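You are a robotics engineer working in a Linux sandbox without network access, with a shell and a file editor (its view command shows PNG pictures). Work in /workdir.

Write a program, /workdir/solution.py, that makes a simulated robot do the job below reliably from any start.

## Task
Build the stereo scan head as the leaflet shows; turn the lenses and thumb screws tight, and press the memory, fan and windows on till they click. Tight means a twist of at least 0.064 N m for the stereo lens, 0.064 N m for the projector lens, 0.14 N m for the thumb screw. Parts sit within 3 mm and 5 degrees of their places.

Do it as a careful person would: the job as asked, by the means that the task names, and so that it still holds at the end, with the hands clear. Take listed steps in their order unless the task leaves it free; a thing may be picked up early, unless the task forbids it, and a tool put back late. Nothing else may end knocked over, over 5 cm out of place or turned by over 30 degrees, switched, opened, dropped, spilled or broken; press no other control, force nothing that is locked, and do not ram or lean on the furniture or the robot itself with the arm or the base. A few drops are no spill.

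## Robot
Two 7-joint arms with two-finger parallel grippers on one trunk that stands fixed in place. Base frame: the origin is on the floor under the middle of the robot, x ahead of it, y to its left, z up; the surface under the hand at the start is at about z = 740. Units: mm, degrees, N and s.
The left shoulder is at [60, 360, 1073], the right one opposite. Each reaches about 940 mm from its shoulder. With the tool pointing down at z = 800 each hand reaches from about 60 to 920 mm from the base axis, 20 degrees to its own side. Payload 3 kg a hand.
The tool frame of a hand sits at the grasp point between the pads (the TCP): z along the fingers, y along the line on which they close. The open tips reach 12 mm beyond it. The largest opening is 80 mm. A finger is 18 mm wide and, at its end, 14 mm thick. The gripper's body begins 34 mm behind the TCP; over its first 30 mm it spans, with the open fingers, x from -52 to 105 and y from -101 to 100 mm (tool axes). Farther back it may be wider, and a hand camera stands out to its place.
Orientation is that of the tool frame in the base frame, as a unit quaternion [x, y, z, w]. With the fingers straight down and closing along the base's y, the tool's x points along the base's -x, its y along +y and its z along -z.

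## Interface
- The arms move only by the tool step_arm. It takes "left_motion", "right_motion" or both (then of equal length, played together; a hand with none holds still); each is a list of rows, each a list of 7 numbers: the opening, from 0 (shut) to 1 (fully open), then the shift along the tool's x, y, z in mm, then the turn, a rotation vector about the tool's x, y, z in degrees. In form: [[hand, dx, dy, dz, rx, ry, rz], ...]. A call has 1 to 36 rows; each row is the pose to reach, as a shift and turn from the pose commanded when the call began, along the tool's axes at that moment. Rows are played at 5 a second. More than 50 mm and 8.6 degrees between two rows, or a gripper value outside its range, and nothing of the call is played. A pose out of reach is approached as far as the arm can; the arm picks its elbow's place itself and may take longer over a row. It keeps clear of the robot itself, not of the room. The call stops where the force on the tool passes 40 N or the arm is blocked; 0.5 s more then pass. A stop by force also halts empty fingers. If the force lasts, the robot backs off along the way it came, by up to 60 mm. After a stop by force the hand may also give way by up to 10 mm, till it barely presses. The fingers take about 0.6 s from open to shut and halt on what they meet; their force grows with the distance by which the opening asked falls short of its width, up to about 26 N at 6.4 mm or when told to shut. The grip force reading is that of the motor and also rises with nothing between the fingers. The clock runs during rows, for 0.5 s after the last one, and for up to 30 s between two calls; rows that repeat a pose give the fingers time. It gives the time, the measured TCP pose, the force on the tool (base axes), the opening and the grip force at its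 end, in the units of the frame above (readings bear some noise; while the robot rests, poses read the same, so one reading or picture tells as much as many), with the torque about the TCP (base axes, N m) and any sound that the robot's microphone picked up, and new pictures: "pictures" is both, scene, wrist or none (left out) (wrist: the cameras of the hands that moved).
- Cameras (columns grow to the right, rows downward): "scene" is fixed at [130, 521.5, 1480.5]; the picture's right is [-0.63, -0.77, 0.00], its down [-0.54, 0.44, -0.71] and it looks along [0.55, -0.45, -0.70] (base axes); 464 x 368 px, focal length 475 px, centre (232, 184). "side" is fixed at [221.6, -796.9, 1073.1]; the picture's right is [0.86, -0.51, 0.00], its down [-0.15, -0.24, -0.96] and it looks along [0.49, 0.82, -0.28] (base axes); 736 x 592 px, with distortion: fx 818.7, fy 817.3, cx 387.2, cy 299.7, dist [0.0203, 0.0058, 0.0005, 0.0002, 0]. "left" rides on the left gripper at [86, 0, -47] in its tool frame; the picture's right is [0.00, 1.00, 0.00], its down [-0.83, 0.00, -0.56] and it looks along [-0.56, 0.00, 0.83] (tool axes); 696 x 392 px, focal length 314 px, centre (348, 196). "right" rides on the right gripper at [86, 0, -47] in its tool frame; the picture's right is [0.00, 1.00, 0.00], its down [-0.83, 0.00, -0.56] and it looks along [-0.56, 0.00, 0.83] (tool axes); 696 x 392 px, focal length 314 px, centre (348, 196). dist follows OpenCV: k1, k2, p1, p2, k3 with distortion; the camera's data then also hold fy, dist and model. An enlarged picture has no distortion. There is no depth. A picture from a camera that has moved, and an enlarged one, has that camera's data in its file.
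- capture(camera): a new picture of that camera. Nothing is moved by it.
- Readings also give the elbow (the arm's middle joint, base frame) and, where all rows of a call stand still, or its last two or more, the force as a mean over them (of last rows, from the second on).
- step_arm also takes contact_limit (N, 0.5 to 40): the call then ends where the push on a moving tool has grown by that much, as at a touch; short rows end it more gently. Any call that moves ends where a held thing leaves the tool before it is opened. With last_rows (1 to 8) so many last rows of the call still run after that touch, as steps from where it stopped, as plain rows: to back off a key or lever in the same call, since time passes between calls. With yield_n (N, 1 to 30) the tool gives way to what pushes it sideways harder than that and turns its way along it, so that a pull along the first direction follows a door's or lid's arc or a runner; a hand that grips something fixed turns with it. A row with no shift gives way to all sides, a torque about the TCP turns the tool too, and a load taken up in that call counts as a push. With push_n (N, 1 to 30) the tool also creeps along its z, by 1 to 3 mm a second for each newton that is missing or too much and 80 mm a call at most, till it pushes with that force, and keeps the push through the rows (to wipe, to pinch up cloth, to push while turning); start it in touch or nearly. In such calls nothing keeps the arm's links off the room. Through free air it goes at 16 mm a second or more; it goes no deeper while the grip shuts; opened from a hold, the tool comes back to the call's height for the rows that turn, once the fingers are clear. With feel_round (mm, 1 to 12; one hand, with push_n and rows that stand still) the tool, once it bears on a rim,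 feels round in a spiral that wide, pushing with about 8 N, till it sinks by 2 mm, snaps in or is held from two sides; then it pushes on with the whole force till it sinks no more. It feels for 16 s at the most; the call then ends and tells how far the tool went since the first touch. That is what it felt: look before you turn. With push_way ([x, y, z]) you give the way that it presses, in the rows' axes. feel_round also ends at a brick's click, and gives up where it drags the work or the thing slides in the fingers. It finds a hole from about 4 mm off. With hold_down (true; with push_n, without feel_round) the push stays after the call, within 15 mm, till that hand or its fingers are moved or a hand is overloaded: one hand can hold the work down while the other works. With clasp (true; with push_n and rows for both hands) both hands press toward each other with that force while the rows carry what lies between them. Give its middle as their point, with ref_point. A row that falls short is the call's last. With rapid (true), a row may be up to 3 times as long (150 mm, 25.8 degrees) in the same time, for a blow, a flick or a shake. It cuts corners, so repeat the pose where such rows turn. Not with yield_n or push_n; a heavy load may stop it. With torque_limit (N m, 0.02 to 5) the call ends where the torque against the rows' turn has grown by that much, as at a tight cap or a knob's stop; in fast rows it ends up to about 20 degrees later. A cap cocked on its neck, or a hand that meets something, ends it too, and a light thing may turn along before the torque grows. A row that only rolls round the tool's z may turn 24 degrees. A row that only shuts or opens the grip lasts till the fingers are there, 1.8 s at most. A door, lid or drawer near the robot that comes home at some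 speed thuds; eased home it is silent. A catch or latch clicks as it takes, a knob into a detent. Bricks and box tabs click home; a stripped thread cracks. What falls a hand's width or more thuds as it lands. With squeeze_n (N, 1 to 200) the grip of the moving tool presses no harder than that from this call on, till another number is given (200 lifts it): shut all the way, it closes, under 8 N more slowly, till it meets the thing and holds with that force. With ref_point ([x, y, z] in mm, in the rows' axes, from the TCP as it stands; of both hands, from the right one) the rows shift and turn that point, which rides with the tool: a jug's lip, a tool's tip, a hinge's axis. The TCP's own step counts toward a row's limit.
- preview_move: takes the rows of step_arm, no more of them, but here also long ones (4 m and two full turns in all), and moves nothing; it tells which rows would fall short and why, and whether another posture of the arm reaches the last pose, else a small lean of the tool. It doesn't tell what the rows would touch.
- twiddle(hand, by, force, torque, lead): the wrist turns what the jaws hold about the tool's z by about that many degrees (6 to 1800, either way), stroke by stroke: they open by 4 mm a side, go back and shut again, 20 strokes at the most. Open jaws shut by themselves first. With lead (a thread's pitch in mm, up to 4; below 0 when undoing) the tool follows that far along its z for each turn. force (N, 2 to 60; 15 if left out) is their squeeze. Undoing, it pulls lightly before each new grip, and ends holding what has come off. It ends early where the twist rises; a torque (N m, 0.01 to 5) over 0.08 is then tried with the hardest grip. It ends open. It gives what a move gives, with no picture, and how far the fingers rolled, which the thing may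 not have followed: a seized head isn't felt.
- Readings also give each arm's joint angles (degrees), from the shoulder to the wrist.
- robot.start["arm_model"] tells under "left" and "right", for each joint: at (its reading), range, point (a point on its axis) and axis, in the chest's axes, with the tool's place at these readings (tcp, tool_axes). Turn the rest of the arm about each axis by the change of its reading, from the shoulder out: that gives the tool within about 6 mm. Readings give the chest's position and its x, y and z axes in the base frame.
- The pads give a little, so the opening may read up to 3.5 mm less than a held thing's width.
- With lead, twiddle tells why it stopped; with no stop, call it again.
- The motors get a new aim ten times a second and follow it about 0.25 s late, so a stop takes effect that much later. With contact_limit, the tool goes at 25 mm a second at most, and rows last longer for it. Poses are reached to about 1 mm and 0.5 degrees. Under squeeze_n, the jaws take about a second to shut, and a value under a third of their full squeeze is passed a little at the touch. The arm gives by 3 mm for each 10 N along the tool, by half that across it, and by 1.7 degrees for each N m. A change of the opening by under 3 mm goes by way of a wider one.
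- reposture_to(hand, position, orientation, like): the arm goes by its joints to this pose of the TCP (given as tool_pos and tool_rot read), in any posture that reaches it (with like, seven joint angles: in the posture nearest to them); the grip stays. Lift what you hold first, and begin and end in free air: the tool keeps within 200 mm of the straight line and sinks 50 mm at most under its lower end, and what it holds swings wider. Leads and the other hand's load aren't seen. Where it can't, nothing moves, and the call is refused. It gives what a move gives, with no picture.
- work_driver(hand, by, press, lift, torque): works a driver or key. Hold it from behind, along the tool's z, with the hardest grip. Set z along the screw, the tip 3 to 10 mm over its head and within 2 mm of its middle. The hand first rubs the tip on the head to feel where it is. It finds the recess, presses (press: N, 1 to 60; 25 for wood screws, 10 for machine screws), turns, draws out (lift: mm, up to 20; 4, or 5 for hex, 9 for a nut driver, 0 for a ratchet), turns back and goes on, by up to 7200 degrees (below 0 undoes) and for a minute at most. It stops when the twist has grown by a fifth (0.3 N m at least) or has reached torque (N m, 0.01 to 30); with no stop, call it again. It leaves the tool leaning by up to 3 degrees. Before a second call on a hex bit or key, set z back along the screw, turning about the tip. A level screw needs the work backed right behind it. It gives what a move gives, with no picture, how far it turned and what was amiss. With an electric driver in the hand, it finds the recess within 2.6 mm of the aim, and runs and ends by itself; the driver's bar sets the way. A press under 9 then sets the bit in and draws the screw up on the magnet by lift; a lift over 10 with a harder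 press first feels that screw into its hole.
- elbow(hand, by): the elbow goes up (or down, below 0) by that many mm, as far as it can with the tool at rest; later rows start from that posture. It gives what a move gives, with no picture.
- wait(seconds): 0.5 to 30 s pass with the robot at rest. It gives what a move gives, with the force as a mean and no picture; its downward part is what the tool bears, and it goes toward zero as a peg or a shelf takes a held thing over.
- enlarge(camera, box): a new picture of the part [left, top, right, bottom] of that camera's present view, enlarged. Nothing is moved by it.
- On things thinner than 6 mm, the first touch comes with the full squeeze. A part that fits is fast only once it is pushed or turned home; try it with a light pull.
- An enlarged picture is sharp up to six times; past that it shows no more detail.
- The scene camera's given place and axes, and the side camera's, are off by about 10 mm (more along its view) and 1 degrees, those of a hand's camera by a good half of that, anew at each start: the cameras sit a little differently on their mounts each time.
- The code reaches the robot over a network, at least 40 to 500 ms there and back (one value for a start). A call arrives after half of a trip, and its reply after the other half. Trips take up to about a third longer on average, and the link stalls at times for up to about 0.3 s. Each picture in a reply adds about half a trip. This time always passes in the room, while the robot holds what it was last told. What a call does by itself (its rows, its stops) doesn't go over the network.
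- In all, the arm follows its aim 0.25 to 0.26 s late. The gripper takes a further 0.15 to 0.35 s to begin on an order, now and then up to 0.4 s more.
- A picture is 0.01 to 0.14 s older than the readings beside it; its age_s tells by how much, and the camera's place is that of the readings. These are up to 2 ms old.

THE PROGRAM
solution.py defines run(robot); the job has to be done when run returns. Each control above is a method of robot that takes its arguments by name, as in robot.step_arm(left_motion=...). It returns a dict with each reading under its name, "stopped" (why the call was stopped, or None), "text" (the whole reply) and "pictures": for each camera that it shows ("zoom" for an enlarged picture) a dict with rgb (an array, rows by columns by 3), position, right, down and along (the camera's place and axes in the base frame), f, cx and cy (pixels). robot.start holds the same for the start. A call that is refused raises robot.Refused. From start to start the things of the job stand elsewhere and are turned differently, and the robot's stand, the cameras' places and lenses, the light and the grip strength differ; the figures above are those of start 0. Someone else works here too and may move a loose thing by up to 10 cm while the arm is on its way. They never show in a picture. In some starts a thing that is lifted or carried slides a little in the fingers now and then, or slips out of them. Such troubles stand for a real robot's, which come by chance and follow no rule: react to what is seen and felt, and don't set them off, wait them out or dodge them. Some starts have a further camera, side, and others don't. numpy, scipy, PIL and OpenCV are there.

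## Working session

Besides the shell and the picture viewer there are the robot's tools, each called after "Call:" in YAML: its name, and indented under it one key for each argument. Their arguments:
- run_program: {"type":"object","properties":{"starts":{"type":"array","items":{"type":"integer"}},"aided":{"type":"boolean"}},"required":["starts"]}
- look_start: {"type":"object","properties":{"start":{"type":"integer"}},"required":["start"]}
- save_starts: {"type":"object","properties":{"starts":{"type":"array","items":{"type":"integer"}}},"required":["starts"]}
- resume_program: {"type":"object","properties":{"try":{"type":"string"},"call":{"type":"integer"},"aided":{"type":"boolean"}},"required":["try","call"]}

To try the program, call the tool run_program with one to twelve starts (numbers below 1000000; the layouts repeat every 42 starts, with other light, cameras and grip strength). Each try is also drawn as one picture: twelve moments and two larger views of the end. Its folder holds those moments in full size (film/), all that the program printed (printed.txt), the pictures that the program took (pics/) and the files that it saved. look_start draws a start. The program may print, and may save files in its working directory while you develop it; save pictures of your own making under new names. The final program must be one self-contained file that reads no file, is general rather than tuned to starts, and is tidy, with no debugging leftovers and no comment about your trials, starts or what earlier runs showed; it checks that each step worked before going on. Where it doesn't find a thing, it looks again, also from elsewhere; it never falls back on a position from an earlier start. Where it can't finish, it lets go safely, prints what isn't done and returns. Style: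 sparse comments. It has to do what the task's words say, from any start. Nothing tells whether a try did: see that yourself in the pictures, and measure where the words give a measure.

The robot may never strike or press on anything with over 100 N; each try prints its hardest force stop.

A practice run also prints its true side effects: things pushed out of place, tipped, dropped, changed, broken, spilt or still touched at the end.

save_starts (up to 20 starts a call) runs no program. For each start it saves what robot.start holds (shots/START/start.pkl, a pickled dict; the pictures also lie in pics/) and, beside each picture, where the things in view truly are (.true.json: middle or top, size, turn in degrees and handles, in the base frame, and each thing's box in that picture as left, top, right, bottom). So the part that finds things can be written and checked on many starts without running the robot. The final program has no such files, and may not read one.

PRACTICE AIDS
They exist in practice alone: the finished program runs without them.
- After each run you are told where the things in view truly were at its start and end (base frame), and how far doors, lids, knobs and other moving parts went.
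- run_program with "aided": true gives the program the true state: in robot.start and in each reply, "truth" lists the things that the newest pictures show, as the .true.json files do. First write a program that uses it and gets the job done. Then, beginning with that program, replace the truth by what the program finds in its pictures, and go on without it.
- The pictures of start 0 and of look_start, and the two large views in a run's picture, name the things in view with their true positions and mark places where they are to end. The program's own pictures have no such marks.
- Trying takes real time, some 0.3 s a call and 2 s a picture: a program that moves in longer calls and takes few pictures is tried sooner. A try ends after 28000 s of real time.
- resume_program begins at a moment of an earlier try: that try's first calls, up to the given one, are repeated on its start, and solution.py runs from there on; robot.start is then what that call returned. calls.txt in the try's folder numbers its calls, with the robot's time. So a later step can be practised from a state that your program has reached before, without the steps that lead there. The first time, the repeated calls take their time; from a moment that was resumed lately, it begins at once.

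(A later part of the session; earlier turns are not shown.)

```bash
cd /workdir && wc -l src/*.py && ls dev
```

```text
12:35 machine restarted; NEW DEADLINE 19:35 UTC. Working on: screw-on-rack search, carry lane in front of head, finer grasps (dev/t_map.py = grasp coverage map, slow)
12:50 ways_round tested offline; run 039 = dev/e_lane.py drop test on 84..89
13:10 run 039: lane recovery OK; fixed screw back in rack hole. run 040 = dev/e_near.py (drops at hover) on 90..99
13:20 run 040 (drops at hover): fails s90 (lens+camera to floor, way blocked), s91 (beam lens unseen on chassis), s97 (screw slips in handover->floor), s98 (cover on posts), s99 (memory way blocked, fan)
    84 src/a_head.py
   312 src/b_vision.py
   212 src/c_things.py
   298 src/c_x_fallen.py
   238 src/d_arm.py
   174 src/e_plan.py
   248 src/e_x_rescue.py
   738 src/f_job.py
    11 src/g_run.py
  2315 total
base.py
brief.sh
build.py
cal0.pkl
cal0.py
cal1.pkl
cal_s0.pkl
cal_s1.pkl
cal_s2.pkl
cal_s3.pkl
cal_s4.pkl
cal_s5.pkl
cal_s6.pkl
cal_s7.pkl
cal_s8.pkl
cal_s9.pkl
drops.py
e_data.py
e_drop.py
e_hand.py
e_ins.py
e_lane.py
e_near.py
e_settle.py
e_tiny.py
e_touch.py
e_tq.py
e_tw.py
ed.py
events.sh
final.py
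ins.py
lay0.pkl
lay1.pkl
lay2.pkl
lay3.pkl
lay4.pkl
lay5.pkl
lay6.pkl
lay7.pkl
lay8.pkl
lay9.pkl
mont.py
o1.py
o2.py
o3.py
o4.py
o5.py
o6.py
offline.py
show.sh
sights.py
stats.py
t_again.py
t_cal.py
t_cover.py
t_dims.py
t_find.py
t_map.py
t_places.py
t_plan.py
t_rack.py
t_rec.py
t_reloc.py
t_rescue.py
t_round.py
t_sag.py
t_sight.py
t_wrist.py
tools.py
x_run.py
x_survey.py
```

```bash
cd /workdir && cat src/e_plan.py
```

```text
# ---------------------------------------------------------------- planning

BODY = np.concatenate([patch(np.linspace(-32, 32, 8), np.linspace(-101, 101, 25), [-34]),
                       patch([-32, 32], np.linspace(-101, 101, 25), [-60]),
                       patch([-52, -42], np.linspace(-32, 32, 8), [-55]), patch([42, 52, 62], [-6, 6], [-52]),
                       patch(np.linspace(70, 102, 5), np.linspace(-20, 20, 5), [-35]),
                       patch([108], [-20, 0, 20], [-58, -75]),
                       patch([-52], [-32, 0, 32], [-90]), patch([-32, 32], np.linspace(-101, 101, 9), [-100])]
                      + [outline(ring(50, z), z, 25)[0][0] for z in (-125, -160)])
WRIST = 65 * unit(patch([-1, 0, 1], [-1, 0, 1], [-0.7]))
PITCHES = sorted(range(-35, 36, 5), key=abs)
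STROKE = 120  # degrees that the wrist turns a thread at a time
MARGINS = ((7, 0), (3.5, 1.5), (2, 4))  # room beside each pad before it closes, and what that costs


@functools.lru_cache(None)
def hand_skin(width):
    """Points on the underside of the gripper's body, the camera and the fingers, in the tool frame."""
    half, parts = width / 2, [BODY]
    for k in (-1, 1):
        parts += [patch([-9, 0, 9], k * (half + np.array([0, 7, 14])), [12, 3]),
                  patch([-10, 0, 10], k * (half + np.array([2, 10, 18])), [-8]),
                  patch([-10.5, 0, 10.5], k * (half + np.array([4, 15, 26])), [-20])]
    return np.concatenate(parts)


def hand_solids(width):
    half = width / 2
    fingers = [s for k in (-1, 1)
               for s in (box(18, 14, -6, 12, 0, k * (half + 7)), box(21, 22, -34, -6, 0, k * (half + 15)))]
    return fingers + [box(64, 202, -100, -34), box(20, 64, -90, -55, -42), box(40, 12, -70, -52, 52),
                      box(38, 40, -75, -35, 89), rod(50, -260, -100)]


class Thing:
    def __init__(self, kind, T):
        self.kind, self.T = kind, T
        self.stood = None  # its last place on the table

    @property
    def stands(self):
        return tilt_of(self.T) < 1

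    @property
    def middle(self):
        return apply(self.T, [0, 0, self.kind.height / 2])

    def covers(self, point):
        x, y, _ = apply(inv(self.T), point)
        return any(abs(x - s[1]) < s[3] + 3 and abs(y - s[2]) < s[4] + 3 for s in self.kind.solids)


class Obstacles:
    """Things, the table and the slanting leaflet. What stands upright counts as solid down to the table."""

    def __init__(self, things, leaflet=None):
        self.leaflet, self.bodies = leaflet, []
        for thing in things:
            solids, skin = thing.kind.solids, apply(thing.T, thing.kind.skin)
            if tilt_of(thing.T) < 5:
                solids = [(*s[:5], TABLE - 50 - thing.T[2, 3], s[6]) for s in solids]
            self.bodies.append((inv(thing.T), solids, skin.min(0) - [25, 25, np.inf], skin.max(0) + 25))

    def clearance(self, points):
        """The least distance of each set of points (the last but one axis) from any obstacle."""
        least = points[..., 2] - TABLE
        if self.leaflet is not None:
            q = apply(inv(self.leaflet), points)
            least = np.minimum(least, np.maximum(q[..., 2], np.abs(q[..., 0]) - 215) - 4)
        flat, gaps = points.reshape(-1, 3), least.ravel()
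        low, high = flat.min(0), flat.max(0)
        for frame, solids, start, end in self.bodies:
            if (low < end).all() and (high > start).all():
                near = np.flatnonzero(((flat > start) & (flat < end)).all(1))
                gaps[near] = np.minimum(gaps[near], signed_distance(solids, apply(frame, flat[near])))
        return gaps.reshape(least.shape).min(-1)


def grasp_pose(kind, yaw, tips, pitch):
    """The hand in the part's frame, with the pads' lowest corner at the level `tips`."""
    x, _, top = kind.grip[:3]
    middle = (tips + min(top, tips + 18)) / 2
    G = hand_pose((x, 0, middle), yaw, pitch)
    level = tips + 12 * math.cos(math.radians(pitch)) + 9 * abs(math.sin(math.radians(pitch)))
    return G @ pose(z=(level - middle) / G[2, 2])


def backed(H, by):
    """The hand drawn up by so much, without shifting across its pads."""
    return pose(*by * unit([0, 0, 1] - H[2, 1] * H[:3, 1])) @ H


def clears(kind, G):
    """Whether the gripper's body and the camera stay off the part itself."""
    return Obstacles([Thing(kind, pose(z=TABLE))]).clearance(apply(raised(G, TABLE), BODY)) > 3


def grip_width(kind, yaw):
    return kind.grip[3] if yaw % 180 < 45 else kind.grip[4]


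def stance_cost(arm, hands, width, obstacles, least=0.4):
    """What it costs to have the hand at each of these poses with that opening."""
    cost = np.array([abs(arm.wrist_turn(H)) / 150 + 3 / arm.spare_reach(H) if arm.reaches(H) else np.inf
                     for H in hands])
    able = np.isfinite(cost)
    if able.any():
        skin = hand_skin(width)
        points = [np.r_[apply(H, skin), arm.wrist(H) + WRIST] for H in np.array(hands)[able]]
        room = obstacles.clearance(np.array(points))
        cost[able] += np.where(room > least, 8 * np.exp(-room / 2.5), np.inf)
    return cost


Plan = collections.namedtuple('Plan', 'cost arm grasp goal width margin handover loose', defaults=(None,) * 7)
NO_PLAN = Plan(np.inf)


def cheapest(plans):
    return min(plans, key=lambda p: p.cost, default=NO_PLAN)


def plan(arm, kind, start, goal, obstacles):
    """The cheapest grasp that serves both at `start` and at `goal`. A round part may end at any yaw."""
    low, top = kind.grip[1:3]
    yaws = [y for y in range(0, 360, 15 if kind.round else 90) if grip_width(kind, y)]
    best = NO_PLAN
    for pitch in PITCHES:
        for tips in np.arange(low, max(top - 6.5, low) + 0.1, 2.0):
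            fixed = abs(pitch) / 6 + max(0, 14 - (top - tips)) ** 2 / 25
            for width in {grip_width(kind, yaw) for yaw in yaws}:
                if fixed >= best.cost:
                    continue
                ways = [grasp_pose(kind, yaw, tips, pitch) for yaw in yaws if grip_width(kind, yaw) == width]
                ways = [G for G in ways if clears(kind, G)]
                put = stance_cost(arm, [goal @ G for G in ways], width + 6, obstacles)
                for margin, penalty in MARGINS:
                    if not ways or fixed + penalty + put.min() >= best.cost:
                        continue
                    take = stance_cost(arm, [start @ G for G in ways], min(width + 2 * margin, 80), obstacles)
                    total = take[:, None] + put + fixed + penalty
                    if kind.period:
                        total[~np.eye(len(ways), dtype=bool)] = np.inf
                    i, j = np.unravel_index(total.argmin(), total.shape)
                    if total[i, j] < best.cost:
                        best = Plan(total[i, j], arm, ways[i], goal @ ways[j] @ inv(ways[i]), width, margin)
    return best


def plan_strokes(arm, kind, T, tips, obstacles):
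    """An upright grasp from which the open fingers can turn by a whole stroke without touching anything."""
    grasps = [grasp_pose(kind, yaw, tips, 0) for yaw in range(0, 360, 15)]
    cost = stance_cost(arm, [T @ G for G in grasps], kind.grip[3] + 16, obstacles)
    cost = np.max([np.roll(cost, k) for k in range(STROKE // 15 + 1)], axis=0)
    return cheapest([NO_PLAN, Plan(cost.min(), arm, grasps[cost.argmin()], T, kind.grip[3], 7)])


def plan_stretch(arm, start, obstacles):
    """A grasp for a cover beyond upright reach: off its middle, or with the hand rolled across its top."""
    best = NO_PLAN
    for u in (0, 30, 60):
        for roll in range(0, 21, 2):
            fixed = u / 40 + roll / 3
            if fixed < best.cost:
                rolled = pose(-arm.sign * u, 0, 63) @ turn([roll, 0, 0]) @ pose(z=-63)
                grasps = [rolled @ grasp_pose(COVER, yaw, tips, pitch)
                          for yaw in (0, 180) for pitch in PITCHES for tips in (52, 56)]
                grasps = [G for G in grasps if clears(COVER, G)]
                cost = stance_cost(arm, [start @ G for G in grasps], 76, obstacles) + fixed
                if cost.min() < best.cost:
                    best = Plan(cost.min(), arm, grasps[cost.argmin()], None, 58 + roll / 5, 8)
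    return best
```

```bash
cd /workdir && cat src/e_x_rescue.py
```

```text
# ---------------------------------------------------------------- planning for a thing that has fallen over

@functools.lru_cache(None)
def fine_surface(kind):
    return surface(kind.solids, min(1.5, kind.radius / 12))


def frame_of(y, z):
    T = np.eye(4)
    T[:3, 1:3] = np.c_[unit(y), unit(z - (z @ unit(y)) * unit(y))]
    T[:3, 0] = np.cross(T[:3, 1], T[:3, 2])
    return T


def pinch(points, normals, x, z):
    """Shuts the pads on points in the tool's axes, with the TCP at x, z: the cost, the middle along y and the width."""
    dx, y, dz = (points - [x, 0, z]).T
    between = (np.abs(dx) < 10.5) & (dz < 13)
    under = between & (dz > -7)
    if not under.any() or dz.min() < -30:
        return None
    low, high = y[under].min(), y[under].max()
    sure = under & (np.abs(dx) < 8) & (dz > -5) & (dz < 11.2)
    touch = [np.c_[dx, dz][sure & (np.abs(y - side) < 0.3) & (k * normals[:, 1] > 0.95)]
             for k, side in ((-1, low), (1, high))]
    middle, width = (low + high) / 2, high - low
    if not all(map(len, touch)) or width > 66 or np.abs(y[between] - middle).max() > width / 2 + 3:
        return None
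    start, end = np.maximum(*(t.min(0) for t in touch)), np.minimum(*(t.max(0) for t in touch))
    extent = np.linalg.norm(end - start)
    if (end - start).min() < -0.5 or extent < 3:
        return None
    return max(0, 12 - extent) ** 2 / 25 + max(0, start[1] - 5) ** 2 / 6, middle, width


def pinches(kind, T):
    """Ways to grip the thing as it lies, as plans without an arm."""
    (points, normals), up = fine_surface(kind), T[2, :3]
    axes = [k * np.eye(3)[i] for k in (-1, 1) for i in ((2,) if kind.round else (0, 1, 2))]
    if kind.round:
        axes += [pose(yaw=yaw)[:3, 1] for yaw in range(0, 360, 30)]
    floor = (points @ up).min()
    for y in (y for y in axes if abs(y @ up) < 0.5):
        for lean in range(-60, 61, 10):
            R = frame_of(y, -up) @ turn([0, lean, 0])
            local, facing, rise = points @ R[:3, :3], normals @ R[:3, :3], up @ R[:3, :3]
            middle, half = (local.max(0) + local.min(0)) / 2, np.ptp(local, axis=0) / 2
            for x in middle[0] + np.linspace(-1, 1, 7) * (half[0] + 1):
                lowest = (floor - rise[0] * x - rise[1] * middle[1] + 9 * abs(rise[0])) / rise[2] - 12
                for z in lowest + np.array([0.3, 2, 4.5, 7.5, 11, 15, 20, 27, 36, 48, 60]) / rise[2]:
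                    found = pinch(local, facing, x, z)
                    if found and math.hypot(x - middle[0], z - middle[2]) < 70:
                        cost = found[0] + abs(lean) / 40 + 4 * abs(y @ up) + abs(x - middle[0]) / 30
                        yield Plan(cost, grasp=R @ pose(x, found[1], z), width=round(found[2], 1))


def scoops(kind, T):
    """Loose grips across the thing's middle from any side, good only for moving it."""
    points = apply(T, fine_surface(kind)[0])
    for yaw, lean, share in patch(range(0, 360, 15), range(-60, 61, 10), (0.1, 0.35)):
        corner = 9 * (math.cos(math.radians(lean)) + abs(math.sin(math.radians(lean))))
        level = points[:, 2].min() + share * np.ptp(points[:, 2]) + corner
        H = hand_pose((*points.mean(0)[:2], level), yaw, lean) @ pose(z=-3)
        x, y, z = apply(inv(H), points).T
        across = y[(np.abs(x) < 10.5) & (z < 13)]
        if z.min() > -30 and len(across) and np.ptp(across) < 66:
            grasp, width = inv(T) @ H @ pose(y=(across.min() + across.max()) / 2), np.ptp(across)
            yield Plan(abs(lean) / 40 + width / 8, grasp=grasp, width=round(width), loose=True)


def awkward(arm, hands):
    """An extra cost for leaning poses near the ends of the wrist's ranges."""
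    return np.array([max(0, abs(arm.wrist_turn(H)) - 125) / 8 + 60 * max(0, arm.forearm(H)[2] - 0.85) for H in hands])


def pickups(arm, T, ways, obstacles):
    """Those of the ways that this arm can take without touching anything, the cheapest first."""
    found = []
    for width in {round(w.width) for w in ways}:
        some = [w for w in ways if round(w.width) == width]
        for margin, penalty in MARGINS:
            hands, opening = [T @ w.grasp for w in some], width + 2 * margin
            cost = stance_cost(arm, hands, opening, obstacles, 0.1) + awkward(arm, hands) + penalty
            for back in (8, 20):
                able = np.flatnonzero(np.isfinite(cost))
                cost[able] += 0.2 * stance_cost(arm, [backed(hands[i], back) for i in able], opening, obstacles)
            found += [w._replace(cost=w.cost + c, arm=arm, margin=margin) for w, c in zip(some, cost) if c < np.inf]
            some = [w for w, c in zip(some, cost) if c > 4]
    return sorted(found, key=lambda w: w.cost)


def lying_flat(kind, T):
    """The nearest attitude in which the thing lies on one of its faces; if it is round, with its y level."""
    up = T[2, :3]
    if kind.round:
        T = T @ pose(yaw=math.degrees(math.atan2(up[1], up[0])))
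        up = T[2, :3]
    faces = [k * axis for axis in np.eye(3) for k in (-1, 1)]
    if kind is SCREW:
        faces[-1] = np.array([0.875, 0, 0.485])
    face = T[:3, :3] @ max(faces, key=lambda f: f @ up)
    return turn(unit(np.cross(face, [0, 0, 1])) * math.degrees(math.acos(min(face[2], 1.0)))) @ T


def settled(kind, T, things):
    """The pose as seen, made exact where the thing lies flat, and on the table or on one of the things."""
    if kind.round:
        T = T @ pose(yaw=math.degrees(math.atan2(T[2, 1], T[2, 0])))
    half, flat = pose(z=kind.height / 2), upright(T, 0) if tilt_of(T) < 5 else lying_flat(kind, T)
    if np.linalg.norm(rotvec_of(flat @ inv(T))) < 4.5:
        T = pose(*((T @ half)[:3, 3] - (flat @ half)[:3, 3])) @ flat
    lowest = T[2, 3] if tilt_of(T) < 0.1 else apply(T, kind.skin)[:, 2].min()
    below = [t for t in things if t.kind in (CHASSIS, COVER, RACK) and t.covers((T @ half)[:3, 3])]
    levels = [TABLE] + [t.T[2, 3] + max(t.kind.solids, key=lambda s: s[3] * s[4])[6] for t in below]
    gap = min((lowest - level for level in levels), key=abs)
    return raised(T, -gap) if abs(gap) < 2 or lowest < TABLE else T


def resting(kind, T, spot):
    """The pose T moved so that the thing touches the table, with its middle over the spot."""
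    points = apply(T, kind.skin)
    return pose(*(spot[:2, 3] - points.mean(0)[:2]), TABLE - points[:, 2].min()) @ T


def set_down(kind, way, attitude, spot, obstacles):
    """The way, with the thing let go at the spot in that attitude at some yaw, or so near it that it settles there."""
    down = (attitude @ way.grasp)[:3, 2]
    lean, size = 180 - tilt_of(attitude @ way.grasp), np.ptp(apply(attitude, kind.skin), axis=0)
    slack = min(20, 0.6 * math.degrees(math.atan2(size[:2].min(), size[2])))
    best = NO_PLAN
    for tip in (t for t in np.linspace(0, slack, 3) if t <= lean < 60 + t):
        tipped = turn(tip * unit(np.cross(down, [0, 0, -1]))) @ attitude
        goals = [resting(kind, pose(yaw=yaw_of(spot) + yaw) @ tipped, spot)
                 for yaw in range(0, 360, 360 if kind is COVER else 30)]
        hands = [T @ way.grasp for T in goals]
        cost = way.cost + tip / 5 + stance_cost(way.arm, hands, way.width + 10, obstacles, 1) + awkward(way.arm, hands)
        best = cheapest([best, way._replace(cost=cost.min(), goal=goals[cost.argmin()])])
    return best


def fit_in(way, goal, period, obstacles):
    """The way, with the thing taken straight to its goal."""
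    goals = [goal @ pose(yaw=yaw) for yaw in range(0, 360, period or 15)]
    hands = [T @ way.grasp for T in goals]
    if tilt_of(hands[0]) < 142:
        return NO_PLAN
    cost = way.cost + (180 - tilt_of(hands[0])) / 12 + stance_cost(way.arm, hands, way.width + 6, obstacles)
    return way._replace(cost=cost.min(), goal=goals[cost.argmin()])


def top_grasps(kind):
    low, top = kind.grip[1:3]
    return [Plan(abs(pitch) / 10 + max(0, 12 - (top - tips)) ** 2 / 18, grasp=G, width=grip_width(kind, yaw))
            for yaw in range(0, 360, 30 if kind.round else 90) if grip_width(kind, yaw)
            for pitch in (0, -15, 15, -30, 30) for tips in np.arange(low, top - 5, 2.0)
            for G in [grasp_pose(kind, yaw, tips, pitch)] if clears(kind, G)]


def hands_apart(way, other):
    """The room between two hands on one thing, while the second comes and the first goes."""
    D, room = inv(way.grasp) @ other.grasp, np.inf
    for back in (0, 5, 14, 35, 80):
        for still, moving, T in ((way, other, D), (other, way, inv(D))):
            if room > 0:
                skin = apply(T, hand_skin(moving.width + 7) - [0, 0, back])
                room = min(room, signed_distance(hand_solids(still.width), skin).min())
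    return room


def meeting(kind, way, other, obstacles):
    """The cost and the thing's pose at which two hands, one from each side, can both hold it."""
    a, b = way.grasp[:3, 2], other.grasp[:3, 2]
    base = inv(frame_of(way.arm.sign * (b - a), a + b + 0.01 * way.grasp[:3, 0])) @ pose(z=-kind.height / 2)
    turns = [turn([roll, 0, 0]) @ turn([0, angle, 0]) @ base for roll in (0, -20, 20) for angle in range(0, 360, 20)]
    turns = [T for T in turns if max((T @ w.grasp)[2, 2] for w in (way, other)) < 0.2]
    best = np.inf, None
    for level in range(860, 1001, 35) if turns else ():
        poses = [pose(x, 0, level) @ T for x in (540, 600) for T in turns]
        cost = (level - 860) / 70 + np.repeat([1.5, 0], len(turns))
        for w, back in ((way, 0), (way, 70), (other, 0), (other, 90)):
            hands = [T @ w.grasp @ pose(z=-back) for T in poses]
            cost = cost + stance_cost(w.arm, hands, 80, obstacles, 20) + awkward(w.arm, hands)
        best = min(best, (cost.min(), poses[cost.argmin()]), key=lambda b: b[0])
    return best


def handover(kind, ways, takers, obstacles, bound):
    """The cheapest of the ways, under the bound, from which the other hand can take the thing from its top."""
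    pairs = []
    for way in ways[:150]:
        fitting = []
        for other in takers:
            opposed = other.arm is not way.arm and way.grasp[:3, 2] @ other.grasp[:3, 2] < 0.2
            if opposed and way.cost + other.cost < bound and len(fitting) < 6:
                room = hands_apart(way, other)
                if room > 0.8:
                    fitting.append((way.cost + other.cost + 8 * math.exp(-room / 2.5), way, other))
        pairs += fitting
    best = NO_PLAN
    for tries, (cost, way, other) in enumerate(sorted(pairs, key=lambda p: p[0])[:200:4]):
        if cost + 2 > min(bound, best.cost) or best.arm and tries > 10:
            break
        extra, at = meeting(kind, way, other, obstacles)
        best = cheapest([best, way._replace(cost=cost + extra, goal=at, handover=other._replace(margin=3.5))])
    return best


def rescue(kind, T, arms, goal, spot, obstacles, relay=True):
    """A plan that rights the thing lying at T: with one hand, by a handover, or by way of a freer place. A thing
    that cannot stand goes straight to its goal."""
    def finish(way):
        if kind in RACKED:
            return fit_in(way, goal, kind.period, obstacles)
        return set_down(kind, way, np.eye(4), spot, obstacles)

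    def first(ways, then):
        best = NO_PLAN
        for way in ways:
            best = cheapest([best, then(way)]) if way.cost + 1 < best.cost else best
        return best

    def possible(ways):
        return sorted((w for arm in arms for w in pickups(arm, T, ways, obstacles)), key=lambda w: w.cost)

    def moved(way, there):
        extra = stance_cost(way.arm, [there @ way.grasp], way.width + 10, obstacles, -1.5)[0]
        return way._replace(goal=there, cost=way.cost + extra)

    ways = possible(list(pinches(kind, T)))
    best = first(ways, finish)
    if kind is COVER:
        return best
    if best.cost > 9:
        takers = sorted((finish(w._replace(arm=arm)) for w in top_grasps(kind) for arm in arms), key=lambda w: w.cost)
        best = cheapest([best, handover(kind, ways, takers, obstacles, best.cost)])
    if relay and ways and best.cost > ways[0].cost + 14:
        for yaw in (0, 90, 180, 270):
            there = resting(kind, pose(yaw=yaw) @ lying_flat(kind, T), spot)
            way = first(ways[:40], lambda w: moved(w, there))
            if way.cost < best.cost:
                onward = rescue(kind, there, arms, goal, spot, obstacles, False).cost
                best = cheapest([best, way._replace(cost=onward + way.cost / 2 + 4)])
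    if relay and not best.arm:
        poses = [resting(kind, pose(yaw=yaw) @ T, spot) for yaw in range(0, 360, 45)]
        best = first(possible(list(scoops(kind, T))), lambda w: cheapest(moved(w, there) for there in poses))
    return best
```

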